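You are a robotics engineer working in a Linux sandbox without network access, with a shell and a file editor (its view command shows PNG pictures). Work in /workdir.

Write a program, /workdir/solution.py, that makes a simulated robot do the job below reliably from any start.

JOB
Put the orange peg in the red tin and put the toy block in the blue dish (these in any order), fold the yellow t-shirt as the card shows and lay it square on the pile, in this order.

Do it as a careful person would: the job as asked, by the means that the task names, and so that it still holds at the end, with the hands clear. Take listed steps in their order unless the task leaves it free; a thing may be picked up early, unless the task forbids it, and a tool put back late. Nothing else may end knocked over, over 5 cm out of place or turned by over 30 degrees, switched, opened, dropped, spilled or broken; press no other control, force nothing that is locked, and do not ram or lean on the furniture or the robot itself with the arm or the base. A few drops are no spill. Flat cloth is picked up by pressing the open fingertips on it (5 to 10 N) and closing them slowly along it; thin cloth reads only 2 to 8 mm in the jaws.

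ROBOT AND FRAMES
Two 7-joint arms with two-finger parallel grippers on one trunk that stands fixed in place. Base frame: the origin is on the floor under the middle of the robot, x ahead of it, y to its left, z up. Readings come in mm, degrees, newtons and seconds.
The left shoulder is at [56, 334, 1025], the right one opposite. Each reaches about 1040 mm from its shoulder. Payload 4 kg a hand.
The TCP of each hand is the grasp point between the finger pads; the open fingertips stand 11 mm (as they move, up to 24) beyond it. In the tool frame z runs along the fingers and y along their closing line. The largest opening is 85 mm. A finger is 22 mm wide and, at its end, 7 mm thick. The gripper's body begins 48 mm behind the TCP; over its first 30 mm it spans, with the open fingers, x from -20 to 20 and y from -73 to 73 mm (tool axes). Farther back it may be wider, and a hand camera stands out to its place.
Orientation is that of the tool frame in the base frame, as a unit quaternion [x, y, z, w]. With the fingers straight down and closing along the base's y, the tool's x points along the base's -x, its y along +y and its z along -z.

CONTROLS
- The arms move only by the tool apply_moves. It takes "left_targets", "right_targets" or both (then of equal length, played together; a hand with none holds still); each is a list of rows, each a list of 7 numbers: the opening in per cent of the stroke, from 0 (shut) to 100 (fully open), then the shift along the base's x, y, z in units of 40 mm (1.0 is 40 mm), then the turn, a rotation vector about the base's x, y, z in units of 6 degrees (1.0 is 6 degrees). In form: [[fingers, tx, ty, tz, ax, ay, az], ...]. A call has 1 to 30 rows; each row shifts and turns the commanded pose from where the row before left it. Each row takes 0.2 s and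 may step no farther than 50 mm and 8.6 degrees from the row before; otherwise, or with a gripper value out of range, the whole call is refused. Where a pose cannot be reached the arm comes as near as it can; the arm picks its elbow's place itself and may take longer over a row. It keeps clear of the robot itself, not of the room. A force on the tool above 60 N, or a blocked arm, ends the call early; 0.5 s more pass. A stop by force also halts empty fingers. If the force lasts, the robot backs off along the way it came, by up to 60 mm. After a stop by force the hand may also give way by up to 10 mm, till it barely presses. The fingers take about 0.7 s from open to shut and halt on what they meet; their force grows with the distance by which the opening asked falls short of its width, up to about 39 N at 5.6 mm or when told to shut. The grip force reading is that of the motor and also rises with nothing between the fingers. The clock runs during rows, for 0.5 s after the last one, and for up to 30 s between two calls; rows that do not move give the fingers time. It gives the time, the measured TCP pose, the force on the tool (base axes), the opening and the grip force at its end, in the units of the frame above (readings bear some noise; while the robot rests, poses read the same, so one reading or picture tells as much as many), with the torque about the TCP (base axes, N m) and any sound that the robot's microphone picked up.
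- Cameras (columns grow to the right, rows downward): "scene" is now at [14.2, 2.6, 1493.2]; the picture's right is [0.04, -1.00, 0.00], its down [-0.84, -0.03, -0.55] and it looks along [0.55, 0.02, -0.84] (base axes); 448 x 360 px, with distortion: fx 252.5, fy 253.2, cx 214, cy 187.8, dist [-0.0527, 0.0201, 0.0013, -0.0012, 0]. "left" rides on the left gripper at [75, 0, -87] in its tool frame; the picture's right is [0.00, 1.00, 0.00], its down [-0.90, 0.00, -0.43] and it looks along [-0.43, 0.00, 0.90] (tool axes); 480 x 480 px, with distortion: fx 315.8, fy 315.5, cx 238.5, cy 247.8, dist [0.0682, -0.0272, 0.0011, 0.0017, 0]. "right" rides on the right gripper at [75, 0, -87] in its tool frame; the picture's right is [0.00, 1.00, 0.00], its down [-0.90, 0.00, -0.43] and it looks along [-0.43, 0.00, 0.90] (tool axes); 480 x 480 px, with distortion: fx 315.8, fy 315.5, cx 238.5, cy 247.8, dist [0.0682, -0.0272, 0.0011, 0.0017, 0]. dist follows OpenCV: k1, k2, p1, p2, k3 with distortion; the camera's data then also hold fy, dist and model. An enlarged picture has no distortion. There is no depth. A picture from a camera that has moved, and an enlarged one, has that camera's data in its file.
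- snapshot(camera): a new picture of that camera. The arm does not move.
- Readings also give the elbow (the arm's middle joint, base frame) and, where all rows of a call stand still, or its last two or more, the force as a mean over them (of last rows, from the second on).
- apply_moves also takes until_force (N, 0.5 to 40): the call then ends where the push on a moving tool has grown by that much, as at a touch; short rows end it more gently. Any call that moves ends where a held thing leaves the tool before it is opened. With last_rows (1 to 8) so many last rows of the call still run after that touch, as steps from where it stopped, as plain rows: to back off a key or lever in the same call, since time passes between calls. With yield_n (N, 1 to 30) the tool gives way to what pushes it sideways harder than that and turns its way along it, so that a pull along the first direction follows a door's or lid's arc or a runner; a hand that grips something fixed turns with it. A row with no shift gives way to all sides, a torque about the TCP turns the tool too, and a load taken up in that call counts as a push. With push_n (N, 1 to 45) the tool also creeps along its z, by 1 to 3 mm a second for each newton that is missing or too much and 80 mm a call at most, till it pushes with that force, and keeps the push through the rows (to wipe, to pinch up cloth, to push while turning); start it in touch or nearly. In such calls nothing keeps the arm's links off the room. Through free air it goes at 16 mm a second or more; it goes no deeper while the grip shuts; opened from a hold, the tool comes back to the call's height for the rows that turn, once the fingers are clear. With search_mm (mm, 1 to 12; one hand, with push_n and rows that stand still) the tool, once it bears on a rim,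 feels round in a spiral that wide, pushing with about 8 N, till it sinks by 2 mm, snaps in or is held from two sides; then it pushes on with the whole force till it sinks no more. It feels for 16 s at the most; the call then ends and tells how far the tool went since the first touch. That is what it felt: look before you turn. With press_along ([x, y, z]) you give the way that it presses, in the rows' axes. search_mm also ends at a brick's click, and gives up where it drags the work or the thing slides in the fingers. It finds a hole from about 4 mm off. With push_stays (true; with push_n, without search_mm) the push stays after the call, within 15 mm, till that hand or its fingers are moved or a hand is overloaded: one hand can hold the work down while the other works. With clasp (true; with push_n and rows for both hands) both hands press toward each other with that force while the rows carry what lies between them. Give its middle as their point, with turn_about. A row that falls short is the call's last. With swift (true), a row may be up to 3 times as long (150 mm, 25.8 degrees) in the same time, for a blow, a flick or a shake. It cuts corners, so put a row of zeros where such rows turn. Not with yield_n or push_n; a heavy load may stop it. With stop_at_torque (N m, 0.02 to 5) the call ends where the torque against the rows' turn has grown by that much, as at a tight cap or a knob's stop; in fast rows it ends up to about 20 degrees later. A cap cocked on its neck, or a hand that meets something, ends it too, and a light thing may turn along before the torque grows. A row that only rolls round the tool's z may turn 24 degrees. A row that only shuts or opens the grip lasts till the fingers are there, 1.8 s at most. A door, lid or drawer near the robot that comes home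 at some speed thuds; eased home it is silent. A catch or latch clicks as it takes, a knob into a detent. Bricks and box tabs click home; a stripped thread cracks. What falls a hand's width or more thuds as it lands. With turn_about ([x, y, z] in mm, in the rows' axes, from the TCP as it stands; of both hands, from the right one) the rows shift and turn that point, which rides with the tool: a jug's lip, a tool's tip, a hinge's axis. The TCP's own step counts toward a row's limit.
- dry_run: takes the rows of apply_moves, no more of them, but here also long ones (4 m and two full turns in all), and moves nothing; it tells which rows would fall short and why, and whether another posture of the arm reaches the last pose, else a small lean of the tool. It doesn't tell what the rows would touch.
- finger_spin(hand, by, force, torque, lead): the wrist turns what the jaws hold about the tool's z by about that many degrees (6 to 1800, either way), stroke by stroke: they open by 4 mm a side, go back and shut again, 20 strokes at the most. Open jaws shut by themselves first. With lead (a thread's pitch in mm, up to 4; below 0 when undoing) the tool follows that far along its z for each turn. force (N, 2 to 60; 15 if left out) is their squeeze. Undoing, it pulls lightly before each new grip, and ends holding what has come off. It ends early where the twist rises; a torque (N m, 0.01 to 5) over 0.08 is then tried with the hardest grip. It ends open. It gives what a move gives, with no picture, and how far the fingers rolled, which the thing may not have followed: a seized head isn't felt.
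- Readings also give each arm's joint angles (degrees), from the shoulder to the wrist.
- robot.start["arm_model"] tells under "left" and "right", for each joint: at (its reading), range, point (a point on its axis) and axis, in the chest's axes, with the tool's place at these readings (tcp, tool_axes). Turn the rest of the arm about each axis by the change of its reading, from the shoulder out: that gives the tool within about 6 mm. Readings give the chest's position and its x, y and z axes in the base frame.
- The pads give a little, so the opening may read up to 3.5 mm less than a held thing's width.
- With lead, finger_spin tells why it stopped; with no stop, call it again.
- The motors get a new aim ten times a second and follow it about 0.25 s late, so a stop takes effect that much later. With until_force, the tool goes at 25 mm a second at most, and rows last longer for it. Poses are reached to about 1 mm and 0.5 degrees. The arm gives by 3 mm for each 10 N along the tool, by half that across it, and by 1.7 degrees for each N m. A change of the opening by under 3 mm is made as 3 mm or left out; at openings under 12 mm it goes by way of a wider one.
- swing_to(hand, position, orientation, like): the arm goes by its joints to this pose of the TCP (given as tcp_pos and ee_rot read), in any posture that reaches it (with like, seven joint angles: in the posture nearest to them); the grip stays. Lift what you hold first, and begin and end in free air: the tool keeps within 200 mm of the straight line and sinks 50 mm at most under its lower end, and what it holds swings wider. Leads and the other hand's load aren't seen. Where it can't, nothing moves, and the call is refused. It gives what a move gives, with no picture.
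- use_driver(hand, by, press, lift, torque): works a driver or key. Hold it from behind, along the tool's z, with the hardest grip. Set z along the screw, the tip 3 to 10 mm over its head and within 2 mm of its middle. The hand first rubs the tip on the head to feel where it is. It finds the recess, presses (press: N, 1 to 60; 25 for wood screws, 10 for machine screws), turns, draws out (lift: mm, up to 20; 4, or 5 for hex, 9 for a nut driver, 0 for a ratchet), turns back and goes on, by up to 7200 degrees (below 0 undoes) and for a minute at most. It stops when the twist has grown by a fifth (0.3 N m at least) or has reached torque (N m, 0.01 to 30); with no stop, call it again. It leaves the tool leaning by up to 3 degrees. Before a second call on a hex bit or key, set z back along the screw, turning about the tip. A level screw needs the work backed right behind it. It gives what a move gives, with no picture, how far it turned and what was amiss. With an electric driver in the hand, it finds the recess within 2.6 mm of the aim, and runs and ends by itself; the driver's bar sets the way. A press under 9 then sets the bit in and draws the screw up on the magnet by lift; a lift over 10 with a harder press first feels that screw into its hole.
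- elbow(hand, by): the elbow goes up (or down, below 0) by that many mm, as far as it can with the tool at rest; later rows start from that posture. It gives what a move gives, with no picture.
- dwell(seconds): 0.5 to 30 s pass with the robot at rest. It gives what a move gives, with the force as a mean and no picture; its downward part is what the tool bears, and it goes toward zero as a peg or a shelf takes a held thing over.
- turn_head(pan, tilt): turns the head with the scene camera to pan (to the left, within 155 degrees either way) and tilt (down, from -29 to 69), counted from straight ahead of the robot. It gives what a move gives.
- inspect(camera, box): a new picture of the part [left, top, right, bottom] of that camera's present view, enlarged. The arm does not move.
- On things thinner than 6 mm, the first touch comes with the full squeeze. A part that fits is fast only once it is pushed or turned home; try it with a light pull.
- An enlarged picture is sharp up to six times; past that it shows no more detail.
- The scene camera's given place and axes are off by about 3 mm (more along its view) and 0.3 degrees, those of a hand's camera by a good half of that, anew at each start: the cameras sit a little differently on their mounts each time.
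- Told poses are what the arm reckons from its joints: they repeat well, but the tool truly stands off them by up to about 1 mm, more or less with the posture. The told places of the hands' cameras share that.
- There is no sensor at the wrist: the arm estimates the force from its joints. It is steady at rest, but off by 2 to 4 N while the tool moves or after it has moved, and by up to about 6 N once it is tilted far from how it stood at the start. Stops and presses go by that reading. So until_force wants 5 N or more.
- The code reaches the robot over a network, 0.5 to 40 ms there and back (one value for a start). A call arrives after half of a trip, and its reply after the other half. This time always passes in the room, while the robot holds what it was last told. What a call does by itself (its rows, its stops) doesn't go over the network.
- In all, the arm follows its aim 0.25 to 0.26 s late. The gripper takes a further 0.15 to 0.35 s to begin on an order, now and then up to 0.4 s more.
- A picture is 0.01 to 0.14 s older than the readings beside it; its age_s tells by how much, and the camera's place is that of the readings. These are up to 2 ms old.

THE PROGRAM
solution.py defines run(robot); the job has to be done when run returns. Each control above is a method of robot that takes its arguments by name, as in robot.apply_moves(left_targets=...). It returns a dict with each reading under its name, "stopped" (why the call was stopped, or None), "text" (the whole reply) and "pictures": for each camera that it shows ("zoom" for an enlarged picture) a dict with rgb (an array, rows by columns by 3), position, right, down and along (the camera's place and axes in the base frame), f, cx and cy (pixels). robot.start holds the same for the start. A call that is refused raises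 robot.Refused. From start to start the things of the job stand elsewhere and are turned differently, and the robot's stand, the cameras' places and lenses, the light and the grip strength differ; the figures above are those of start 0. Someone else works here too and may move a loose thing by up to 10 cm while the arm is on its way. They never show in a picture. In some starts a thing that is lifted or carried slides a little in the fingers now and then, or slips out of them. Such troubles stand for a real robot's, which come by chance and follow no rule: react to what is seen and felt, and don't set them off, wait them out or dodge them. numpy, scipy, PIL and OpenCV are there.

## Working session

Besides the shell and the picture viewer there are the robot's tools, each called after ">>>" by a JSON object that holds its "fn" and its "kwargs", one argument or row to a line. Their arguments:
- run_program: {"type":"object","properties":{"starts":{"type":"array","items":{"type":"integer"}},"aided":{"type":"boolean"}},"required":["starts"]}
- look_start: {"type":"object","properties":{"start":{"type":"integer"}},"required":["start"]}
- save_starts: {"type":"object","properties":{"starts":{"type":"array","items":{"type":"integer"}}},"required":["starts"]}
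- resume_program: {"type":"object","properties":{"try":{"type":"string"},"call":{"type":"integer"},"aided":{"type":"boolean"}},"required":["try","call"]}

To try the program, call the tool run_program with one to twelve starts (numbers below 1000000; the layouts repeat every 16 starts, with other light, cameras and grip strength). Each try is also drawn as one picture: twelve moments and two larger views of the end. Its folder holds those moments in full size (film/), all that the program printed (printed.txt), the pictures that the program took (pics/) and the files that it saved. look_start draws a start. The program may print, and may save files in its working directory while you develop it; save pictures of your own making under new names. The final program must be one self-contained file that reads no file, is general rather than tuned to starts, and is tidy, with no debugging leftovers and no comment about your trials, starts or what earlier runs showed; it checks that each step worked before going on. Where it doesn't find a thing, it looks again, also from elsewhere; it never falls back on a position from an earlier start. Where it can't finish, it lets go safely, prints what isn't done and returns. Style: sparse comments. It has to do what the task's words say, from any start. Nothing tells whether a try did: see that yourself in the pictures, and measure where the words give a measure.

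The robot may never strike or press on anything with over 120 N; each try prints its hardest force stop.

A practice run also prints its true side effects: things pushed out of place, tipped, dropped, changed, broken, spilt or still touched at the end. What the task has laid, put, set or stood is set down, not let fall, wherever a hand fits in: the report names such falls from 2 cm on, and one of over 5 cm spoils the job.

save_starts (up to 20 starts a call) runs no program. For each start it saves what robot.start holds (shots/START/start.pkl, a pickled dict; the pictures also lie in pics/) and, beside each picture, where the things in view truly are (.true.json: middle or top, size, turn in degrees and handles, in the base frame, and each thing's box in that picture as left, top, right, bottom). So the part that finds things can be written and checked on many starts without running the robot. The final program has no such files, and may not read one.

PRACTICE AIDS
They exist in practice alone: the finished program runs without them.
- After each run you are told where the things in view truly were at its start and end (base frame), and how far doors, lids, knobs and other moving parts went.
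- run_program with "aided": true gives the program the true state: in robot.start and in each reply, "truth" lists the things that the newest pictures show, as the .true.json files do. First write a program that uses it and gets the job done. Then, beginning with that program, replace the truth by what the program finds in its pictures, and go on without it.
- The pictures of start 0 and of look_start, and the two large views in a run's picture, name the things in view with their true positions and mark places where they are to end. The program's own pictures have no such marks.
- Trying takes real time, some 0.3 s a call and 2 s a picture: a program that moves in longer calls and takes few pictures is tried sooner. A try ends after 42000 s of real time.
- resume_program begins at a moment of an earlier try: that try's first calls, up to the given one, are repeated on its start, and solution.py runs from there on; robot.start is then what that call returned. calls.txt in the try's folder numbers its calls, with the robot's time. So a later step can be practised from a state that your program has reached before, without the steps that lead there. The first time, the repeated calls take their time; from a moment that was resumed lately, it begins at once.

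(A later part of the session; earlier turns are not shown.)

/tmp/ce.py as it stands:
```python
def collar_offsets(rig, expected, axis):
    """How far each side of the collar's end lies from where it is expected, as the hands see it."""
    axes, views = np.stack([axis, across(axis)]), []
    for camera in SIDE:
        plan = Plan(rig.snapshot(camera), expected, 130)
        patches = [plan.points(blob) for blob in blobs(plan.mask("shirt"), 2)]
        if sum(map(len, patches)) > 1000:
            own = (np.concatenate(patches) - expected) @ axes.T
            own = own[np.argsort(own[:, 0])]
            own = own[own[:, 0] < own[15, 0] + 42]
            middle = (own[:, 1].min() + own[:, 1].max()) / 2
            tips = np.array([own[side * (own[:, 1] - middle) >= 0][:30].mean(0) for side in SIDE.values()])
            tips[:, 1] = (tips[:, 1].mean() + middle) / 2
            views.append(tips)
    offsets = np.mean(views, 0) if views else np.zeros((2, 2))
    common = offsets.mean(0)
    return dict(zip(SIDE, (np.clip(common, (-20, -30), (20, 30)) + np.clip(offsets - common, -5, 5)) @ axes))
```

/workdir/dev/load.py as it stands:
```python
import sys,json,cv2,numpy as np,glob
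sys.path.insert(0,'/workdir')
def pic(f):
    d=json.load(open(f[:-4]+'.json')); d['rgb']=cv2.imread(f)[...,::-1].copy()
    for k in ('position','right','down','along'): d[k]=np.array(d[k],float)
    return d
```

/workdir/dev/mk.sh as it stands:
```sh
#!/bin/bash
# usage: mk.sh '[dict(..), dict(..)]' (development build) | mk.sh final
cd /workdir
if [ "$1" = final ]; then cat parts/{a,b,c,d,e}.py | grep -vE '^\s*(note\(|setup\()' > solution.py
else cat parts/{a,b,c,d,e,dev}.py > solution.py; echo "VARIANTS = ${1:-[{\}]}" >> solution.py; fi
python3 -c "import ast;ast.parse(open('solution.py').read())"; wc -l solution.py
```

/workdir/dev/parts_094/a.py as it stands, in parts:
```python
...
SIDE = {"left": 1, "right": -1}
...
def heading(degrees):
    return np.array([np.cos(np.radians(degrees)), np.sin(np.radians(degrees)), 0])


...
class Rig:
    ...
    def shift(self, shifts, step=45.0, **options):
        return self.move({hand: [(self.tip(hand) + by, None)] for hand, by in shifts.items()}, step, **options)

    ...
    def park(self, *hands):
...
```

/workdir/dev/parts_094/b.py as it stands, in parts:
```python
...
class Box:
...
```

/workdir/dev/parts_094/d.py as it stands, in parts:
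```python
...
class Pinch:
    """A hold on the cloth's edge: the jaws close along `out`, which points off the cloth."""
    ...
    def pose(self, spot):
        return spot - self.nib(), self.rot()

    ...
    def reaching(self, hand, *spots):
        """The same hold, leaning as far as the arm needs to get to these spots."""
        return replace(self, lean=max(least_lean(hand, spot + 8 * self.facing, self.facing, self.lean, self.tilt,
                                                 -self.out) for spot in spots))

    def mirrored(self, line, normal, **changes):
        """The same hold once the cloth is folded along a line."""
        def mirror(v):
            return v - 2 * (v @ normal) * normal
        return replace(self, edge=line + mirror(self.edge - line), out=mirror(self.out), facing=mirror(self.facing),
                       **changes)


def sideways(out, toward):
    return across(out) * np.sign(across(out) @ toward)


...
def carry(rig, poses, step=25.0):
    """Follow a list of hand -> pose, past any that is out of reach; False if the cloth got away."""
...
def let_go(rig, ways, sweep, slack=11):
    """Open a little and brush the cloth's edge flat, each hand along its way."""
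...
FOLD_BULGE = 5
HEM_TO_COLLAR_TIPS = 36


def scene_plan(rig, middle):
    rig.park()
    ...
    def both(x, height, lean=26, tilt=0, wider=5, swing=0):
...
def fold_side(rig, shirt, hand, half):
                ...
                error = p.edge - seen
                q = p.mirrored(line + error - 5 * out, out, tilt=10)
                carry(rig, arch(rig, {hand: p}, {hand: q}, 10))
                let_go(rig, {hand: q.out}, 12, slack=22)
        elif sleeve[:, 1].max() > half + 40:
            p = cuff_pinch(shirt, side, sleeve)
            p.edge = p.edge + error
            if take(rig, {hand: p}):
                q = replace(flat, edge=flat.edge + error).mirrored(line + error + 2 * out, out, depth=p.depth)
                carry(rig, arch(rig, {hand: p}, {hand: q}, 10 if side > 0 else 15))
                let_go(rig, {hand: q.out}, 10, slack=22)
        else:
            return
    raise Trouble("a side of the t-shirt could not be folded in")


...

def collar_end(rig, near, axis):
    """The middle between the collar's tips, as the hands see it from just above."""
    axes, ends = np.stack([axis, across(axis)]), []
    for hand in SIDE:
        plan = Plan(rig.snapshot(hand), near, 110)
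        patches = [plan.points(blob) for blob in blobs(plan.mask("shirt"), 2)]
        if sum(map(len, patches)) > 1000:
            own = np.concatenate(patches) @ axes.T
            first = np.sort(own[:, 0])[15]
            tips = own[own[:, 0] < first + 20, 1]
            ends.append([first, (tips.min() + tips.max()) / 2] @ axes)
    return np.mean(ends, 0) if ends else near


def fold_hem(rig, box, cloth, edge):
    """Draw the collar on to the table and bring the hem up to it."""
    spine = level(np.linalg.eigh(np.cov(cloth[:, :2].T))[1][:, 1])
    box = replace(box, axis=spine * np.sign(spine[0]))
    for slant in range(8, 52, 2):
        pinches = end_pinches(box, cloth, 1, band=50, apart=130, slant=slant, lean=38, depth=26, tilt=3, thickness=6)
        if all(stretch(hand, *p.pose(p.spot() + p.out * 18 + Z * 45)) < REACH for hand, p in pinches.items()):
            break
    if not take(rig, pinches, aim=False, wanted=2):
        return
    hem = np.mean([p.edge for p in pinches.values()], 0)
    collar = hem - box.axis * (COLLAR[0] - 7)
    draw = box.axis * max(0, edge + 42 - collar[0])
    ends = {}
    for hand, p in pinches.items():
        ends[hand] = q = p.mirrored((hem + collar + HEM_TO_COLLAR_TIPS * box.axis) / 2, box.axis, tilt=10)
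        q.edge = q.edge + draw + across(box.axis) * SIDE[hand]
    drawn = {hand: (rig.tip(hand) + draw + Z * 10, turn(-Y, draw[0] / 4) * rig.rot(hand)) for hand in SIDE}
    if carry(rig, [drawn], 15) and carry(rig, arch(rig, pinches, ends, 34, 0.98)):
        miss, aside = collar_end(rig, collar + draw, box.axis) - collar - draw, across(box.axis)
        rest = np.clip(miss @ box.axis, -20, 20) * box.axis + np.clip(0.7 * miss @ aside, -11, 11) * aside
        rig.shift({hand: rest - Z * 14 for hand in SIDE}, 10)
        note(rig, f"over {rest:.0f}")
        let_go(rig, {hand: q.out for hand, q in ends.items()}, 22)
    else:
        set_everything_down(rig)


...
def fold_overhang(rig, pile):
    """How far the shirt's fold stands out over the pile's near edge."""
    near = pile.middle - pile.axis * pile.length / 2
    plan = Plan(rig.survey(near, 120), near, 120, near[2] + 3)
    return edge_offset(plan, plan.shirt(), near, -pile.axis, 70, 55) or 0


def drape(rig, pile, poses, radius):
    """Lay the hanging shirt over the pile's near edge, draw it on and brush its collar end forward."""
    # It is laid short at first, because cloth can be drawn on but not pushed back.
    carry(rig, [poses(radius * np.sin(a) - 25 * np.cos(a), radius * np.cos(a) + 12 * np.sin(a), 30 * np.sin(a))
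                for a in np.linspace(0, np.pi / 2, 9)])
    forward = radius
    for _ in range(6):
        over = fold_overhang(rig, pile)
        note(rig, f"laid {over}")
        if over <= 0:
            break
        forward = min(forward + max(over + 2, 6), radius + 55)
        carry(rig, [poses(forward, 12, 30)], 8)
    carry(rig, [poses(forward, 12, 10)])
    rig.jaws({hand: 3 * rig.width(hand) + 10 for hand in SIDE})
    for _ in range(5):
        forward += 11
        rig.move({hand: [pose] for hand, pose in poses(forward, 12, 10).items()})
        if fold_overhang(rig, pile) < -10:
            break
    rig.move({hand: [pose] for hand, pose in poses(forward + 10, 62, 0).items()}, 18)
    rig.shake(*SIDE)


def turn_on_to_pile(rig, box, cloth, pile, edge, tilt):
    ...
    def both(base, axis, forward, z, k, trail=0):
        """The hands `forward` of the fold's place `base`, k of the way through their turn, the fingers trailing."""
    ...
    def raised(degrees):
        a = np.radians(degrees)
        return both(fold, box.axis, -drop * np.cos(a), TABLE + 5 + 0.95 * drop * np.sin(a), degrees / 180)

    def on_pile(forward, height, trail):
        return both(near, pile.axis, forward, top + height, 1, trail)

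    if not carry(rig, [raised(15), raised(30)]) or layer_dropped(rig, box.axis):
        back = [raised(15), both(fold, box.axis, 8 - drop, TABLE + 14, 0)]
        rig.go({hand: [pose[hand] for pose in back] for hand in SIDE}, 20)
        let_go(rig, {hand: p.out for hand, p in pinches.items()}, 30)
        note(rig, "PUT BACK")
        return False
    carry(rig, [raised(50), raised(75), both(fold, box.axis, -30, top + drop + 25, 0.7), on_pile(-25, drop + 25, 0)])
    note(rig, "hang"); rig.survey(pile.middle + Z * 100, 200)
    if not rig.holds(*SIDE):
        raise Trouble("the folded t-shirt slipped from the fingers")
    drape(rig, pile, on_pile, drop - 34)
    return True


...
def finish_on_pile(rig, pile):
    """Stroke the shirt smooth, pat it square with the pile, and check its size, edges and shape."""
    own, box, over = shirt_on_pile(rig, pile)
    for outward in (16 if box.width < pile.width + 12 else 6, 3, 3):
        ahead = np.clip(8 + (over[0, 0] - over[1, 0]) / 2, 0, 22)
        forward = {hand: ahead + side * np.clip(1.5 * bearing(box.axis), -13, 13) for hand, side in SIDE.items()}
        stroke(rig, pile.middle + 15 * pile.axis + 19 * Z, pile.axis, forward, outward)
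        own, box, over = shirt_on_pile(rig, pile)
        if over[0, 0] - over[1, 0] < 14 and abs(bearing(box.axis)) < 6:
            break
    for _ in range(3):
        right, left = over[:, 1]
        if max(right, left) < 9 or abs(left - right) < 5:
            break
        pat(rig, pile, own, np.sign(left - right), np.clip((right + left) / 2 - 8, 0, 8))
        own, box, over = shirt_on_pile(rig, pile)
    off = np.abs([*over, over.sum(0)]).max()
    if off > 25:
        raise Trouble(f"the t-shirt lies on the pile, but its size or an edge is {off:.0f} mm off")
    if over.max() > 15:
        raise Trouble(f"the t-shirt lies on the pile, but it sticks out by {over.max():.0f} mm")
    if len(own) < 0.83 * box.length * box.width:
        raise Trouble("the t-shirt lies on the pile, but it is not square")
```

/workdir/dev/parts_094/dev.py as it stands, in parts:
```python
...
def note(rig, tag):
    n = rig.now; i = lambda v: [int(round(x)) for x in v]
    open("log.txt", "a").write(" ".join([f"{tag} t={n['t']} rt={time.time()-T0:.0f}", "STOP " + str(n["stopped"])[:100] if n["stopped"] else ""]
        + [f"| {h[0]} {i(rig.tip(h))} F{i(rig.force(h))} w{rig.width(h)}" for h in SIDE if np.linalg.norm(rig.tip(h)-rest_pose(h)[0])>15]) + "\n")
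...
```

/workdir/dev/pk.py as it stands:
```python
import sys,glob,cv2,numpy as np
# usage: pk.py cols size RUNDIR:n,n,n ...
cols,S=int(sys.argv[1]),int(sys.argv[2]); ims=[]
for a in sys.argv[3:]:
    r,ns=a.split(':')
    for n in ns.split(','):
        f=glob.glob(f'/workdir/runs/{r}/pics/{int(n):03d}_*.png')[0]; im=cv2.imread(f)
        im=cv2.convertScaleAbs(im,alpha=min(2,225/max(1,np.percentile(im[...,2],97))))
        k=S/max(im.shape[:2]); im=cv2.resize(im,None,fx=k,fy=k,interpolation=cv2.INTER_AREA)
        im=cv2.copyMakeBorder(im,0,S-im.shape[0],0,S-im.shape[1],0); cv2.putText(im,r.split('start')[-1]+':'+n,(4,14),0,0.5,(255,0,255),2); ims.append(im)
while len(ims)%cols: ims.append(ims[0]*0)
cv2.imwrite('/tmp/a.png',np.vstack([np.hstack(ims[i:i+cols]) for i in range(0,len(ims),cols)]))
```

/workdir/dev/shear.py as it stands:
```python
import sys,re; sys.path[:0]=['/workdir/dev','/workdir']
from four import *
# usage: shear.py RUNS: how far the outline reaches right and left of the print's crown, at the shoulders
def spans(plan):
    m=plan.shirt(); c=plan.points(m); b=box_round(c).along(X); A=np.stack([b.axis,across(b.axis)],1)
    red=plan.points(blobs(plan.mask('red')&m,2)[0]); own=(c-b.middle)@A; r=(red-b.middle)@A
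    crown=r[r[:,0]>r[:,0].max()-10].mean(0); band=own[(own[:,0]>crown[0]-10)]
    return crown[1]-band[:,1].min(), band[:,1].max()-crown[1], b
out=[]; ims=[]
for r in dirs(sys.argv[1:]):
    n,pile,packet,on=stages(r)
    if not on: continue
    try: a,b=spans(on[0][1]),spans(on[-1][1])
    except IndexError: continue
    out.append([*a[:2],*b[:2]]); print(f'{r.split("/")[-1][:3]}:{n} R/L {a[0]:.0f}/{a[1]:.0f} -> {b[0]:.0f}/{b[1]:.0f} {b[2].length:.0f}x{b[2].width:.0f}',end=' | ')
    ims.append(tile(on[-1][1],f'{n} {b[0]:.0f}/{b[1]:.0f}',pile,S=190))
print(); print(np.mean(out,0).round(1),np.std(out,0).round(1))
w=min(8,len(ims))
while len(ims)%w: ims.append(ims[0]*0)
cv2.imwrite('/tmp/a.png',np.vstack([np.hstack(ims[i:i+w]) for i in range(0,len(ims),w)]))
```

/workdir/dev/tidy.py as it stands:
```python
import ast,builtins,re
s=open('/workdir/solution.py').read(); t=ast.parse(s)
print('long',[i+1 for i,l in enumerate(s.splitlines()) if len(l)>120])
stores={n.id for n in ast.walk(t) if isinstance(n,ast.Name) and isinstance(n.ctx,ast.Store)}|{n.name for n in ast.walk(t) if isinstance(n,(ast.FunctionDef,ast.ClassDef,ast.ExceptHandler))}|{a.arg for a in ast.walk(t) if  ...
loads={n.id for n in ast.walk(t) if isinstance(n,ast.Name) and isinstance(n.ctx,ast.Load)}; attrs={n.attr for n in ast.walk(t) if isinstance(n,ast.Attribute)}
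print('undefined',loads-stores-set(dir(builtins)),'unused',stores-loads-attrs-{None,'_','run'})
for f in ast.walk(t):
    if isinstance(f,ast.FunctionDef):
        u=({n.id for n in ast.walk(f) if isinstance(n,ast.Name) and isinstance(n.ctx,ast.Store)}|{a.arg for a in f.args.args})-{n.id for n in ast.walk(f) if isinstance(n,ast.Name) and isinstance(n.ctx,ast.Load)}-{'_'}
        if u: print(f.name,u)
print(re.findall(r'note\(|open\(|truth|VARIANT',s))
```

```bash
cd /workdir && python3 - <<'E'
import re
s=open('parts/d.py').read()
a=s.index('def collar_end'); b=s.index('def fold_hem')
s=s[:a]+open('/tmp/ce.py').read()+'\n\n'+s[b:]
a=s.index('        miss, aside = collar_end'); b=s.index('        let_go(rig, {hand: q.out for hand, q in ends.items()}, 22)')
s=s[:a]+'''        offsets = collar_offsets(rig, collar + draw, box.axis)
        note(rig, f"collar {offsets}")
        rig.shift({hand: offset - Z * 14 for hand, offset in offsets.items()}, 10)
'''+s[b:]
a=s.index('    # It is laid short at first'); b=s.index('    forward = radius\n')
s=s[:a]+'''    # It is laid short at first, because cloth can be drawn on but not pushed back.
    arc = [poses(radius * np.sin(a) - HANGING_ROOM * np.cos(a), radius * np.cos(a) + 12 * np.sin(a),
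                 10 + 20 * np.sin(a)) for a in np.linspace(0, np.pi / 2, 9)]
    if carry(rig, arc) and fold_overhang(rig, pile) < 0:
        note(rig, "AGAIN")
        # With nothing hanging over, the fold has landed on top of the pile and is tucked under.
        carry(rig, [arc[5], poses(30, radius + 60, 10), poses(-HANGING_ROOM - 20, radius + 60, 20),
                    poses(-HANGING_ROOM - 20, radius, 20), *arc])
'''+s[b:]
old='''    carry(rig, [raised(50), raised(75), both(fold, box.axis, -30, top + drop + 25, 0.7), on_pile(-25, drop + 25, 0)])
'''
assert old in s
s=s.replace(old,'''    carry(rig, [raised(50), raised(75), both(fold, box.axis, -30, top + drop + 25, 0.7),
                on_pile(-HANGING_ROOM, drop + 25, 10)])
''')
s=s.replace('HEM_TO_COLLAR_TIPS = 36\n','HEM_TO_COLLAR_TIPS = 36\nHANGING_ROOM = 55\nCUFF_SLACK = 2\n')
old='mirrored(line + error + 2 * out, out, depth=p.depth)'; assert old in s
s=s.replace(old,'mirrored(line + error + CUFF_SLACK * out, out, depth=p.depth)')
old='off = np.abs([*over, over.sum(0)]).max()'; assert old in s
s=s.replace(old,'off = np.abs([*over, (box.length - pile.length, box.width - pile.width)]).max()')
s=s.replace('len(own) < 0.83 * box.length','len(own) < 0.87 * box.length')
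open('parts/d.py','w').write(s)
E
dev/mk.sh '[dict(CUFF_SLACK=2), dict(CUFF_SLACK=6)]'; grep -n "setup(" parts/e.py; cat dev/lg.sh
```

```text
1312 solution.py
87:    setup(robot)
#!/bin/bash
# usage: lg.sh RUN regex [width]
for r in $(ls -d /workdir/runs/$1* | sort -t t -k4 -n | awk -F'start' '{print $2" "$0}' | sort -n | cut -d' ' -f2); do echo -n "${r##*start}: "; grep -E "$2" $r/log.txt | sed -E 's/ t=[0-9.]+ rt=[0-9]+ +/ /; s/array|np.float64|np\.|Box|Shirt|middle=|length=|width=|axis=|hem=|[][()]//g; s/([0-9]\.[0-9]{2})[0-9]+/\1/g; s/ +/ /g; s/ F[-0-9]+, [-0-9]+, / F/g' | ( [ -n "$4" ] && sed 's/|.*//' || cat ) | tr '\n' ';' | cut -c1-${3:-400}; echo; done | grep -v '^$'
```

>>> {"fn": "run_program", "kwargs": {
  "starts": [159,160,158,142,143,135,138,140]
}}

```text
start 159: the program ran to its end; ended at 361 s after 226 calls; force stops 0; side effects: none; picture: runs/098_start159/film.png
truly, at the start (base frame, mm): orange peg middle [517.0, 438.0, 748.0], turned 131.0 degrees; red tin top [655.0, 385.0, 744.0], turned -90.0 degrees; toy block middle [728.0, -273.0, 756.0], turned -43.0 degrees; blue dish top [695.0, -370.0, 744.0], turned -90.0 degrees; yellow t-shirt middle [633.0, 57.0, 742.0], its own corners (two of the hem, then the upper outer ends) [[441.0, 224.0, 742.0], [416.0, -76.0, 742.0], [714.0, -180.0, 743.0], [752.0, 279.0, 743.0]], the middle of its top edge [812.0, 43.0, 742.0], 100% lying open; red tin middle [655.0, 385.0, 760.0], turned -90.0 degrees; folded green t-shirt middle [530.0, -330.0, 791.0], turned -90.0 degrees; folded cream t-shirt middle [532.0, -325.0, 770.0], turned -89.0 degrees; folded blue t-shirt middle [527.0, -331.0, 750.0], turned -91.0 degrees
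truly, at the end (base frame, mm): orange peg middle [660.0, 383.0, 752.0], turned -175.0 degrees; red tin top [655.0, 385.0, 744.0], turned -90.0 degrees; toy block middle [695.0, -369.0, 760.0], turned -93.0 degrees; blue dish top [695.0, -370.0, 744.0], turned -90.0 degrees; yellow t-shirt middle [519.0, -332.0, 813.0], its own corners (two of the hem, then the upper outer ends) [[604.0, -307.0, 810.0], [614.0, -366.0, 810.0], [511.0, -291.0, 809.0], [539.0, -372.0, 813.0]], the middle of its top edge [608.0, -325.0, 809.0], 27% lying open; folded green t-shirt middle [532.0, -330.0, 791.0], turned -90.0 degrees; folded cream t-shirt middle [532.0, -325.0, 770.0], turned -89.0 degrees; folded blue t-shirt middle [527.0, -331.0, 750.0], turned -91.0 degrees; red tin middle [655.0, 385.0, 760.0], turned -90.0 degrees; blue dish middle [695.0, -370.0, 750.0], turned -90.0 degrees

start 160: the program ran to its end; ended at 362 s after 224 calls; force stops 0; side effects: none; picture: runs/098_start160/film.png
truly, at the start (base frame, mm): orange peg middle [529.0, 347.0, 748.0], turned -12.0 degrees; red tin top [655.0, 435.0, 744.0], turned -90.0 degrees; toy block middle [752.0, -198.0, 756.0], turned -147.0 degrees; blue dish top [695.0, -320.0, 744.0], turned -90.0 degrees; yellow t-shirt middle [640.0, 113.0, 742.0], its own corners (two of the hem, then the upper outer ends) [[443.0, 274.0, 742.0], [427.0, -27.0, 742.0], [729.0, -123.0, 743.0], [753.0, 337.0, 743.0]], the middle of its top edge [820.0, 103.0, 742.0], 100% lying open; red tin middle [655.0, 435.0, 760.0], turned -90.0 degrees; folded green t-shirt middle [530.0, -280.0, 791.0], turned -90.0 degrees; folded cream t-shirt middle [532.0, -275.0, 770.0], turned -89.0 degrees; folded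 blue t-shirt middle [527.0, -281.0, 750.0], turned -91.0 degrees
truly, at the end (base frame, mm): orange peg middle [655.0, 434.0, 752.0], turned 12.0 degrees; red tin top [655.0, 435.0, 744.0], turned -90.0 degrees; toy block middle [696.0, -320.0, 760.0], turned -179.0 degrees; blue dish top [695.0, -320.0, 744.0], turned -90.0 degrees; yellow t-shirt middle [524.0, -286.0, 812.0], its own corners (two of the hem, then the upper outer ends) [[611.0, -260.0, 811.0], [620.0, -326.0, 809.0], [536.0, -244.0, 810.0], [521.0, -328.0, 817.0]], the middle of its top edge [620.0, -291.0, 807.0], 28% lying open; red tin middle [655.0, 435.0, 760.0], turned -90.0 degrees; folded green t-shirt middle [535.0, -280.0, 791.0], turned -90.0 degrees; folded cream t-shirt middle [532.0, -275.0, 770.0], turned -89.0 degrees; folded blue t-shirt middle [527.0, -281.0, 750.0], turned -91.0 degrees; blue dish middle [695.0, -320.0, 750.0], turned -90.0 degrees

start 158: the program ran to its end; ended at 370 s after 226 calls; force stops 0; side effects: none; picture: runs/098_start158/film.png
truly, at the start (base frame, mm): orange peg middle [550.0, 394.0, 748.0], turned -68.0 degrees; red tin top [655.0, 435.0, 744.0], turned -90.0 degrees; toy block middle [727.0, -188.0, 756.0], turned 77.0 degrees; blue dish top [695.0, -320.0, 744.0], turned -90.0 degrees; yellow t-shirt middle [622.0, 119.0, 742.0], its own corners (two of the hem, then the upper outer ends) [[415.0, 267.0, 742.0], [419.0, -34.0, 742.0], [726.0, -110.0, 743.0], [720.0, 350.0, 743.0]], the middle of its top edge [802.0, 121.0, 742.0], 100% lying open; folded green t-shirt middle [530.0, -280.0, 791.0], turned -90.0 degrees; folded cream t-shirt middle [532.0, -275.0, 770.0], turned -89.0 degrees; folded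 blue t-shirt middle [527.0, -281.0, 750.0], turned -91.0 degrees; blue dish middle [695.0, -320.0, 750.0], turned -90.0 degrees; red tin middle [655.0, 435.0, 760.0], turned -90.0 degrees
truly, at the end (base frame, mm): orange peg middle [656.0, 434.0, 752.0], turned 5.0 degrees; red tin top [655.0, 435.0, 744.0], turned -90.0 degrees; toy block middle [694.0, -320.0, 760.0], turned 92.0 degrees; blue dish top [695.0, -320.0, 744.0], turned -90.0 degrees; yellow t-shirt middle [520.0, -279.0, 814.0], its own corners (two of the hem, then the upper outer ends) [[606.0, -257.0, 811.0], [596.0, -323.0, 810.0], [539.0, -245.0, 810.0], [529.0, -296.0, 810.0]], the middle of its top edge [616.0, -286.0, 807.0], 26% lying open; red tin middle [655.0, 435.0, 760.0], turned -90.0 degrees; folded green t-shirt middle [531.0, -280.0, 791.0], turned -90.0 degrees; folded cream t-shirt middle [532.0, -275.0, 770.0], turned -89.0 degrees; folded blue t-shirt middle [527.0, -281.0, 750.0], turned -91.0 degrees; blue dish middle [695.0, -320.0, 750.0], turned -90.0 degrees

start 142: the program ran to its end; ended at 365 s after 226 calls; force stops 0; side effects: none; picture: runs/098_start142/film.png
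truly, at the start (base frame, mm): orange peg middle [550.0, 394.0, 748.0], turned -68.0 degrees; red tin top [655.0, 435.0, 744.0], turned -90.0 degrees; toy block middle [727.0, -188.0, 756.0], turned 77.0 degrees; blue dish top [695.0, -320.0, 744.0], turned -90.0 degrees; yellow t-shirt middle [622.0, 119.0, 742.0], its own corners (two of the hem, then the upper outer ends) [[415.0, 267.0, 742.0], [419.0, -34.0, 742.0], [726.0, -110.0, 743.0], [720.0, 350.0, 743.0]], the middle of its top edge [802.0, 121.0, 742.0], 100% lying open; folded green t-shirt middle [530.0, -280.0, 791.0], turned -90.0 degrees; folded cream t-shirt middle [532.0, -275.0, 770.0], turned -89.0 degrees; folded blue t-shirt middle [527.0, -281.0, 750.0], turned -91.0 degrees; red tin middle [655.0, 435.0, 760.0], turned -90.0 degrees; blue dish middle [695.0, -320.0, 750.0], turned -90.0 degrees
truly, at the end (base frame, mm): orange peg middle [656.0, 432.0, 752.0], turned 6.0 degrees; red tin top [655.0, 435.0, 744.0], turned -90.0 degrees; toy block middle [697.0, -319.0, 760.0], turned 92.0 degrees; blue dish top [695.0, -320.0, 744.0], turned -90.0 degrees; yellow t-shirt middle [518.0, -275.0, 814.0], its own corners (two of the hem, then the upper outer ends) [[616.0, -261.0, 816.0], [604.0, -320.0, 811.0], [534.0, -234.0, 811.0], [521.0, -328.0, 814.0]], the middle of its top edge [605.0, -269.0, 813.0], 26% lying open; red tin middle [655.0, 435.0, 760.0], turned -90.0 degrees; folded green t-shirt middle [543.0, -280.0, 791.0], turned -90.0 degrees; folded cream t-shirt middle [532.0, -275.0, 770.0], turned -89.0 degrees; folded blue t-shirt middle [527.0, -281.0, 750.0], turned -91.0 degrees; blue dish middle [695.0, -320.0, 750.0], turned -90.0 degrees

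start 143: the program ran to its end; ended at 357 s after 224 calls; force stops 0; side effects: none; picture: runs/098_start143/film.png
truly, at the start (base frame, mm): orange peg middle [517.0, 438.0, 748.0], turned 131.0 degrees; red tin top [655.0, 385.0, 744.0], turned -90.0 degrees; toy block middle [728.0, -273.0, 756.0], turned -43.0 degrees; blue dish top [695.0, -370.0, 744.0], turned -90.0 degrees; yellow t-shirt middle [633.0, 57.0, 742.0], its own corners (two of the hem, then the upper outer ends) [[441.0, 224.0, 742.0], [416.0, -76.0, 742.0], [714.0, -180.0, 743.0], [752.0, 279.0, 743.0]], the middle of its top edge [812.0, 43.0, 742.0], 100% lying open; red tin middle [655.0, 385.0, 760.0], turned -90.0 degrees; folded green t-shirt middle [530.0, -330.0, 791.0], turned -90.0 degrees; folded cream t-shirt middle [532.0, -325.0, 770.0], turned -89.0 degrees; folded blue t-shirt middle [527.0, -331.0, 750.0], turned -91.0 degrees
truly, at the end (base frame, mm): orange peg middle [661.0, 387.0, 752.0], turned -175.0 degrees; red tin top [655.0, 385.0, 744.0], turned -90.0 degrees; toy block middle [696.0, -372.0, 760.0], turned -94.0 degrees; blue dish top [695.0, -370.0, 744.0], turned -90.0 degrees; yellow t-shirt middle [525.0, -333.0, 812.0], its own corners (two of the hem, then the upper outer ends) [[614.0, -299.0, 809.0], [615.0, -370.0, 810.0], [548.0, -286.0, 811.0], [555.0, -369.0, 816.0]], the middle of its top edge [619.0, -340.0, 807.0], 27% lying open; folded green t-shirt middle [531.0, -330.0, 791.0], turned -90.0 degrees; folded cream t-shirt middle [532.0, -325.0, 770.0], turned -89.0 degrees; folded blue t-shirt middle [527.0, -331.0, 750.0], turned -91.0 degrees; red tin middle [655.0, 385.0, 760.0], turned -90.0 degrees; blue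 dish middle [695.0, -370.0, 750.0], turned -90.0 degrees

start 135: the program ran to its end; ended at 355 s after 224 calls; force stops 0; side effects: none; picture: runs/098_start135/film.png
truly, at the start (base frame, mm): orange peg middle [493.0, 303.0, 748.0], turned -118.0 degrees; red tin top [614.0, 363.0, 744.0], turned 75.0 degrees; toy block middle [586.0, -161.0, 756.0], turned 158.0 degrees; blue dish top [695.0, -370.0, 744.0], turned -90.0 degrees; yellow t-shirt middle [625.0, 40.0, 742.0], its own corners (two of the hem, then the upper outer ends) [[420.0, 191.0, 742.0], [420.0, -111.0, 743.0], [726.0, -190.0, 743.0], [726.0, 270.0, 743.0]], the middle of its top edge [805.0, 40.0, 742.0], 100% lying open; folded green t-shirt middle [530.0, -330.0, 791.0], turned -90.0 degrees; folded cream t-shirt middle [532.0, -325.0, 770.0], turned -89.0 degrees; red tin middle [614.0, 363.0, 760.0], turned 75.0 degrees; folded blue t-shirt middle [527.0, -331.0, 750.0], turned -91.0 degrees; blue dish middle [695.0, -370.0, 750.0], turned -90.0 degrees
truly, at the end (base frame, mm): orange peg middle [617.0, 363.0, 752.0], turned 179.0 degrees; red tin top [614.0, 363.0, 744.0], turned 75.0 degrees; toy block middle [697.0, -371.0, 760.0], turned 86.0 degrees; blue dish top [695.0, -370.0, 744.0], turned -90.0 degrees; yellow t-shirt middle [521.0, -329.0, 813.0], its own corners (two of the hem, then the upper outer ends) [[604.0, -316.0, 810.0], [602.0, -366.0, 811.0], [535.0, -293.0, 809.0], [552.0, -336.0, 813.0]], the middle of its top edge [621.0, -332.0, 803.0], 27% lying open; folded green t-shirt middle [531.0, -330.0, 791.0], turned -90.0 degrees; folded cream t-shirt middle [532.0, -325.0, 770.0], turned -89.0 degrees; folded blue t-shirt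 middle [527.0, -331.0, 750.0], turned -91.0 degrees; red tin middle [614.0, 363.0, 760.0], turned 75.0 degrees; blue dish middle [695.0, -370.0, 750.0], turned -90.0 degrees

start 138: the program ran to its end; ended at 411 s after 250 calls; force stops 0; side effects: none; picture: runs/098_start138/film.png
truly, at the start (base frame, mm): orange peg middle [478.0, 402.0, 748.0], turned 177.0 degrees; red tin top [655.0, 285.0, 744.0], turned -90.0 degrees; toy block middle [766.0, -326.0, 756.0], turned 104.0 degrees; blue dish top [695.0, -470.0, 744.0], turned -90.0 degrees; yellow t-shirt middle [639.0, -38.0, 742.0], its own corners (two of the hem, then the upper outer ends) [[437.0, 116.0, 742.0], [431.0, -185.0, 742.0], [735.0, -270.0, 743.0], [744.0, 190.0, 743.0]], the middle of its top edge [819.0, -42.0, 742.0], 100% lying open; red tin middle [655.0, 285.0, 760.0], turned -90.0 degrees; folded green t-shirt middle [530.0, -430.0, 791.0], turned -90.0 degrees; folded cream t-shirt middle [532.0, -425.0, 770.0], turned -89.0 degrees; folded blue t-shirt middle [527.0, -431.0, 750.0], turned -91.0 degrees
truly, at the end (base frame, mm): orange peg middle [658.0, 284.0, 752.0], turned 171.0 degrees; red tin top [655.0, 285.0, 744.0], turned -90.0 degrees; toy block middle [692.0, -471.0, 760.0], turned 78.0 degrees; blue dish top [695.0, -470.0, 744.0], turned -90.0 degrees; yellow t-shirt middle [523.0, -428.0, 813.0], its own corners (two of the hem, then the upper outer ends) [[607.0, -411.0, 810.0], [589.0, -461.0, 809.0], [526.0, -379.0, 811.0], [535.0, -470.0, 814.0]], the middle of its top edge [623.0, -429.0, 805.0], 28% lying open; folded green t-shirt middle [531.0, -430.0, 791.0], turned -90.0 degrees; folded cream t-shirt middle [532.0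, -425.0, 770.0], turned -89.0 degrees; folded blue t-shirt middle [527.0, -431.0, 750.0], turned -91.0 degrees; blue dish middle [695.0, -470.0, 750.0], turned -90.0 degrees; red tin middle [655.0, 285.0, 760.0], turned -90.0 degrees

start 140: the program ran to its end; ended at 364 s after 224 calls; force stops 0; side effects: none; picture: runs/098_start140/film.png
truly, at the start (base frame, mm): orange peg middle [522.0, 347.0, 748.0], turned -69.0 degrees; red tin top [655.0, 385.0, 744.0], turned -90.0 degrees; toy block middle [722.0, -219.0, 756.0], turned 92.0 degrees; blue dish top [744.0, -325.0, 744.0], turned -180.0 degrees; yellow t-shirt middle [624.0, 67.0, 742.0], its own corners (two of the hem, then the upper outer ends) [[416.0, 213.0, 742.0], [422.0, -88.0, 742.0], [730.0, -161.0, 743.0], [720.0, 299.0, 743.0]], the middle of its top edge [804.0, 71.0, 742.0], 100% lying open; folded green t-shirt middle [546.0, -338.0, 791.0], turned -86.0 degrees; folded cream t-shirt middle [546.0, -330.0, 770.0], turned -85.0 degrees; folded blue t-shirt middle [542.0, -338.0, 750.0], turned -87.0 degrees; red tin middle [655.0, 385.0, 760.0], turned -90.0 degrees; blue dish middle [744.0, -325.0, 750.0], turned -180.0 degrees
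truly, at the end (base frame, mm): orange peg middle [657.0, 384.0, 752.0], turned 1.0 degrees; red tin top [655.0, 385.0, 744.0], turned -90.0 degrees; toy block middle [748.0, -326.0, 760.0], turned 0.0 degrees; blue dish top [744.0, -325.0, 744.0], turned -180.0 degrees; yellow t-shirt middle [536.0, -339.0, 813.0], its own corners (two of the hem, then the upper outer ends) [[615.0, -316.0, 810.0], [624.0, -369.0, 811.0], [553.0, -284.0, 810.0], [559.0, -368.0, 813.0]], the middle of its top edge [632.0, -342.0, 806.0], 27% lying open; folded green t-shirt middle [552.0, -338.0, 791.0], turned -86.0 degrees; folded cream t-shirt middle [547.0, -330.0, 770.0], turned -85.0 degrees; folded blue t-shirt middle [542.0, -338.0, 750.0], turned -87.0 degrees; red tin middle [655.0, 385.0, 760.0], turned -90.0 degrees
```

```bash
cd /workdir && cp dev/final_094.py solution.py; cat runs/098*/printed.txt; dev/lg.sh 098 'variant|^collar|laid|AGAIN|PUT|TUCK|!!|MISS' 330 x; python3 dev/fin2.py 098; python3 dev/shear.py 098 | tail -1; python3 dev/four.py 098; python3 -c "
import cv2; a=cv2.imread('/tmp/a.png'); cv2.imwrite('/tmp/a.png',cv2.resize(a,None,fx=.8,fy=.8,interpolation=cv2.INTER_AREA))"
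```

```text
135: variant 1 ;collar {'left': 4.02, 13.55, 0. , 'right': -2.88, 13.59, 0. } ;laid 31.5 ;laid -3.5 ;
138: variant 0 ;TUCK 9 at 156 ;MISS ;collar {'left': 10.1 , 10.58, 0. , 'right': 5.3, 10.8, 0. } ;laid 37.5 ;laid -6.5 ;
140: variant 0 ;collar {'left': -10.42, -8.55, 0. , 'right': -6.49, -8.63, 0. } ;laid 22.5 ;laid -4.5 ;
142: variant 1 ;collar {'left': 8.33, 12.68, 0. , 'right': 5.72, 12.56, 0. } ;laid 46.5 ;laid -4.5 ;
143: variant 0 ;collar {'left': 7.62, -7.85, 0. , 'right': 10.36, -7.78, 0. } ;laid 35.5 ;laid -2.5 ;
158: variant 1 ;collar {'left': -3.81, 10.69, 0. , 'right': -9.41, 10.44, 0. } ;laid 30.5 ;laid -1.5 ;
159: variant 0 ;collar {'left': 2.68, -0.63, 0. , 'right': 2.61, -0.63, 0. } ;laid 42.5 ;laid -3.5 ;
160: variant 0 ;collar {'left': 2.88, 4.15, 0. , 'right': 3.37, 4.14, 0. } ;laid 40.5 ;laid -5.5 ;
135 near/far/right/left [-4  0  0  6] 195 x 184 turn 2 fill 0.90
138 near/far/right/left [-8  8  5  3] 197 x 188 turn -1 fill 0.88
140 near/far/right/left [-1 -5 -1  2] 191 x 181 turn -1 fill 0.93
142 near/far/right/left [ -2 -10  -8   6] 188 x 178 turn 0 fill 0.92
143 near/far/right/left [-6  4 -1 -4] 197 x 175 turn 0 fill 0.93
158 near/far/right/left [ 2 -8  3  6] 191 x 187 turn -2 fill 0.91
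159 near/far/right/left [-2 -4  8 -3] 189 x 184 turn 3 fill 0.93
160 near/far/right/left [-6  2  6 -3] 194 x 181 turn -1 fill 0.91
[88.1 86.5 92.5 87.4] [4.1 4.4 5.4 6.5]
```

View /tmp/a.png

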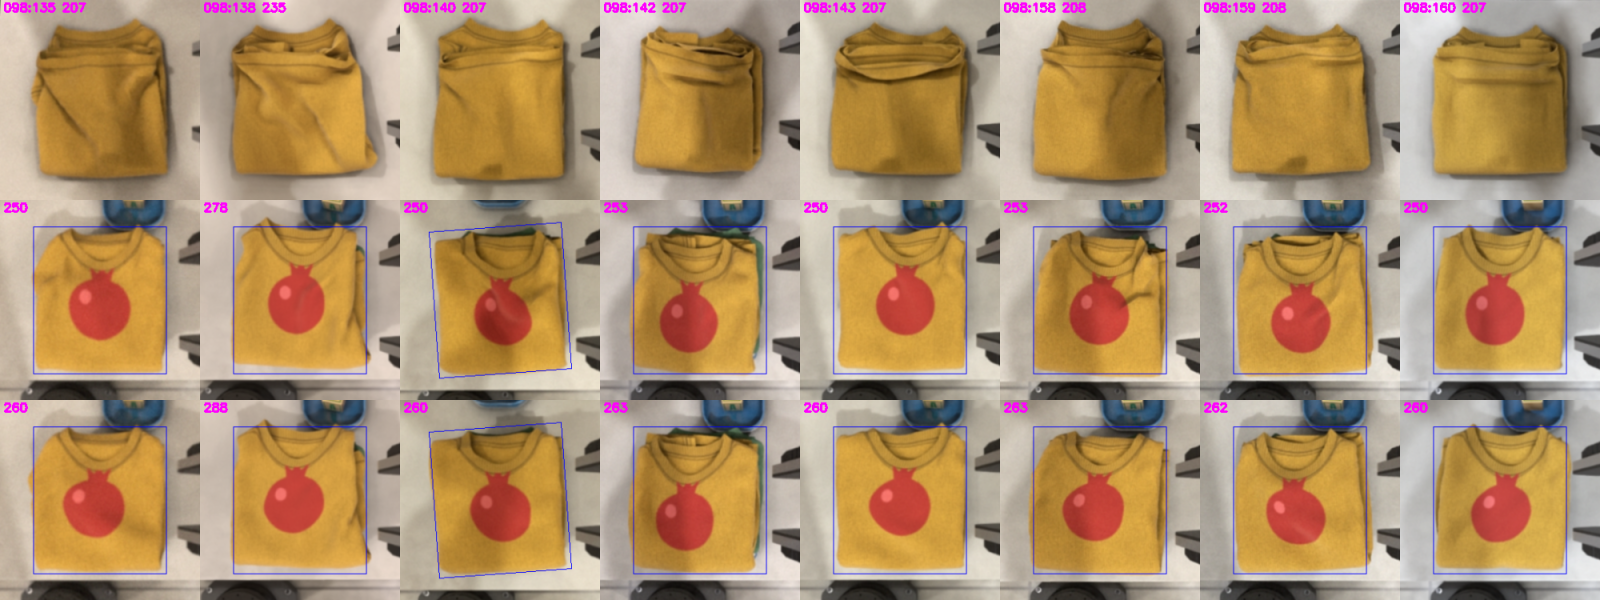

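```bash
cd /workdir && ls runs/098_start142/pics | grep png | tail -14 | tr '\n' ' '; grep -E "hang|laid|stroke|look|pile" runs/098_start142/log.txt | cut -c1-200; python3 dev/pk.py 6 260 098_start142:$(ls runs/098_start142/pics | grep zoom.png | tail -9 | cut -c1-3 | sed -n '1p;2p;4p;5p;7p;9p' | paste -sd,); python3 -c "
import cv2; a=cv2.imread('/tmp/a.png'); cv2.imwrite('/tmp/a.png',a[:230])"
```

```text
212_right.png 214_right.png 227_zoom.png 230_zoom.png 232_zoom.png 233_zoom.png 235_zoom.png 239_zoom.png 241_zoom.png 243_zoom.png 245_zoom.png 247_zoom.png 253_right.png 263_right.png pile Box(middle=array([ 528.34, -280.28,  799.04]), axis=array([1.  , 0.01, 0.  ]), length=197.6033935546875, width=181.1277618408203) t=297.2 rt=1027 
hang t=317.6 rt=1288  | l [375, -229, 972] F[0, 1, 0] w5.7 | r [376, -309, 972] F[2, 1, 1] w5.1
laid 46.5 t=321.6 rt=1370  | l [541, -228, 818] F[-3, -2, 0] w5.7 | r [543, -309, 818] F[-2, 1, 3] w5.1
laid -4.5 t=323.5 rt=1410  | l [590, -228, 817] F[-4, 0, 3] w6.0 | r [589, -309, 816] F[-2, 0, 3] w5.1
look [  1. -10.  -4.   5.] t=341.9 rt=1569  | r [528, -370, 987] F[1, -2, 1] w39.9
stroke t=351.2 rt=1623  | l [544, -237, 820] F[-2, 1, 4] w29.7 | r [545, -324, 819] F[1, -1, 2] w30.0
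look [-1. -9. -3.  8.] t=361.6 rt=1682  | r [528, -370, 988] F[0, -1, 2] w30.0
```

View /tmp/a.png

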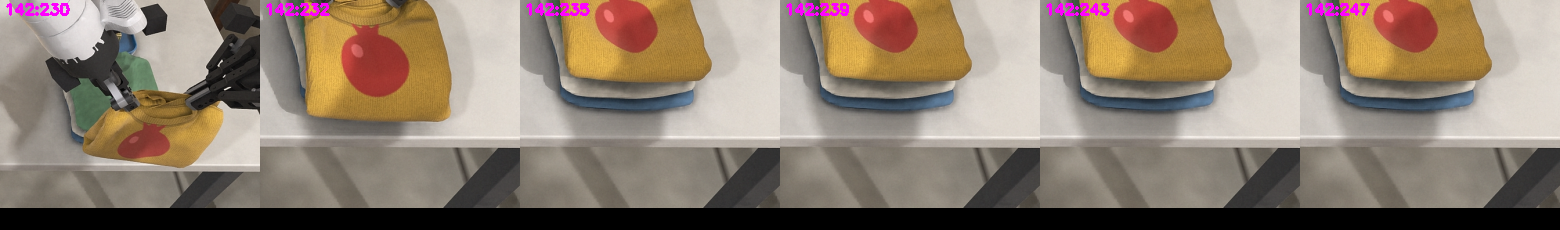

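```bash
cd /workdir && python3 - <<'E'
s=open('parts/d.py').read()
for old,new in (('radius * np.cos(a) + 12 * np.sin(a)','radius * np.cos(a) + 19 * np.sin(a)'),('carry(rig, [poses(forward, 12, 30)], 8)','carry(rig, [poses(forward, 19, 30)], 8)'),
  ('drape(rig, pile, on_pile, drop - 34)','drape(rig, pile, on_pile, drop - 27)'),('CUFF_SLACK = 2\n',''),('CUFF_SLACK * out','2 * out')):
    assert old in s,old; s=s.replace(old,new)
open('parts/d.py','w').write(s)
E
dev/h.sh <<'E'
def exp(rig):
    global carry
    pile=Box(np.array([529.,-330,801]),X,198,181); near=pile.middle-X*99
    def poses(forward,height,trail):
        out={}
        for h,s in SIDE.items():
            f=heading(-s*82); spot=near+forward*X+s*49*Y+height*Z
            q=Pinch(spot,sideways(f,-X),f,36,0,-trail).reaching(h,spot+Z*8)
            if q.lean>46 and trail>0: return poses(forward,height,trail-2)
            out[h]=q.pose(spot)
        return out
    real=carry
    def skip(*a):
        global carry
        carry=real; return True
    carry=skip
    drape(rig,pile,poses,115); finish_on_pile(rig,pile); rig.park()
E
```

```text
(no output)
```

>>> {"fn": "resume_program", "kwargs": {
  "try": "094_start159",
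  "call": 194
}}

```text
start 159: the program ran to its end; ended at 400 s after 43 calls; force stops 0; side effects: none; picture: runs/099_start159/film.png
truly, at the start (base frame, mm): orange peg middle [517.0, 438.0, 748.0], turned 131.0 degrees; red tin top [655.0, 385.0, 744.0], turned -90.0 degrees; toy block middle [728.0, -273.0, 756.0], turned -43.0 degrees; blue dish top [695.0, -370.0, 744.0], turned -90.0 degrees; yellow t-shirt middle [633.0, 57.0, 742.0], its own corners (two of the hem, then the upper outer ends) [[441.0, 224.0, 742.0], [416.0, -76.0, 742.0], [714.0, -180.0, 743.0], [752.0, 279.0, 743.0]], the middle of its top edge [812.0, 43.0, 742.0], 100% lying open; red tin middle [655.0, 385.0, 760.0], turned -90.0 degrees; folded green t-shirt middle [530.0, -330.0, 791.0], turned -90.0 degrees; folded cream t-shirt middle [532.0, -325.0, 770.0], turned -89.0 degrees; folded blue t-shirt middle [527.0, -331.0, 750.0], turned -91.0 degrees
truly, at the end (base frame, mm): orange peg middle [659.0, 383.0, 752.0], turned -175.0 degrees; red tin top [655.0, 385.0, 744.0], turned -90.0 degrees; toy block middle [697.0, -370.0, 760.0], turned -93.0 degrees; blue dish top [695.0, -370.0, 744.0], turned -90.0 degrees; yellow t-shirt middle [512.0, -329.0, 815.0], its own corners (two of the hem, then the upper outer ends) [[591.0, -331.0, 809.0], [584.0, -364.0, 812.0], [507.0, -267.0, 816.0], [518.0, -385.0, 816.0]], the middle of its top edge [607.0, -320.0, 809.0], 25% lying open; folded green t-shirt middle [531.0, -330.0, 791.0], turned -90.0 degrees; folded cream t-shirt middle [532.0, -325.0, 770.0], turned -89.0 degrees; folded blue t-shirt middle [527.0, -331.0, 750.0], turned -91.0 degrees; red tin middle [655.0, 385.0, 760.0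], turned -90.0 degrees; blue dish middle [695.0, -370.0, 750.0], turned -90.0 degrees
```

```bash
cd /workdir && cp dev/final_094.py solution.py; cut -c1-150 runs/099_start159/log.txt; python3 dev/ba.py 2 099:159
```

```text
AGAIN t=323.2 rt=115  | l [543, -287, 820] F[0, -2, 4] w7.3 | r [545, -368, 819] F[2, 1, 7] w7.3
laid 10.5 t=331.5 rt=210  | l [550, -288, 826] F[0, -2, 3] w7.3 | r [549, -371, 825] F[-1, 3, 5] w6.9
laid -4.5 t=332.5 rt=227  | l [562, -289, 825] F[-1, -2, 0] w7.3 | r [562, -370, 826] F[0, 4, 2] w6.9
look [ 17.  -2. -10.  -6.] t=352.9 rt=366  | r [528, -420, 987] F[-1, -1, 2] w39.9
stroke t=362.8 rt=395  | l [545, -287, 819] F[-1, 0, 3] w30.0 | r [544, -373, 824] F[2, 1, 4] w30.0
look [ 8. -2. -7. -4.] t=374.8 rt=450  | r [528, -420, 988] F[1, 1, 2] w30.0
stroke t=384.2 rt=482  | l [545, -287, 821] F[0, 0, 2] w30.0 | r [544, -373, 822] F[1, 1, 4] w30.0
look [ 3. -2. -4. -4.] t=396.2 rt=525  | r [529, -420, 987] F[-2, 1, 2] w30.0
099:159 265 near/far/right/left [ 8 -8 -1 -5] 190 x 167 turn -4 fill 0.91
099:159 275 near/far/right/left [ 4 -6 -1 -5] 192 x 168 turn -4 fill 0.90
```

View /tmp/a.png

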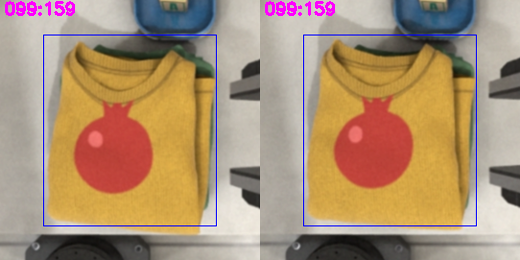

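```bash
cd /workdir && dev/mk.sh final && python3 dev/tidy.py; diff dev/final_094.py solution.py | grep '^>' ; cp solution.py dev/final_100.py; cp -r parts dev/parts_100
```

```text
1258 solution.py
long []
undefined set() unused {'__init__', 'NECK', 'ARMPIT', 'HEM_CORNER'}
[]
> HANGING_ROOM = 55
> def collar_offsets(rig, expected, axis):
>     """How far each side of the collar's end lies from where it is expected, as the hands see it."""
>     axes, views = np.stack([axis, across(axis)]), []
>     for camera in SIDE:
>         plan = Plan(rig.snapshot(camera), expected, 130)
>             own = (np.concatenate(patches) - expected) @ axes.T
>             own = own[np.argsort(own[:, 0])]
>             own = own[own[:, 0] < own[15, 0] + 42]
>             middle = (own[:, 1].min() + own[:, 1].max()) / 2
>             tips = np.array([own[side * (own[:, 1] - middle) >= 0][:30].mean(0) for side in SIDE.values()])
>             tips[:, 1] = (tips[:, 1].mean() + middle) / 2
>             views.append(tips)
>     offsets = np.mean(views, 0) if views else np.zeros((2, 2))
>     common = offsets.mean(0)
>     return dict(zip(SIDE, (np.clip(common, (-20, -30), (20, 30)) + np.clip(offsets - common, -5, 5)) @ axes))
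>         offsets = collar_offsets(rig, collar + draw, box.axis)
>         rig.shift({hand: offset - Z * 14 for hand, offset in offsets.items()}, 10)
>     arc = [poses(radius * np.sin(a) - HANGING_ROOM * np.cos(a), radius * np.cos(a) + 19 * np.sin(a),
>                  10 + 20 * np.sin(a)) for a in np.linspace(0, np.pi / 2, 9)]
>     if carry(rig, arc) and fold_overhang(rig, pile) < 0:
>         # With nothing hanging over, the fold has landed on top of the pile and is tucked under.
>         carry(rig, [arc[5], poses(30, radius + 60, 10), poses(-HANGING_ROOM - 20, radius + 60, 20),
>                     poses(-HANGING_ROOM - 20, radius, 20), *arc])
>         carry(rig, [poses(forward, 19, 30)], 8)
>     carry(rig, [raised(50), raised(75), both(fold, box.axis, -30, top + drop + 25, 0.7),
>                 on_pile(-HANGING_ROOM, drop + 25, 10)])
>     drape(rig, pile, on_pile, drop - 27)
>     off = np.abs([*over, (box.length - pile.length, box.width - pile.width)]).max()
>     if len(own) < 0.87 * box.length * box.width:
```

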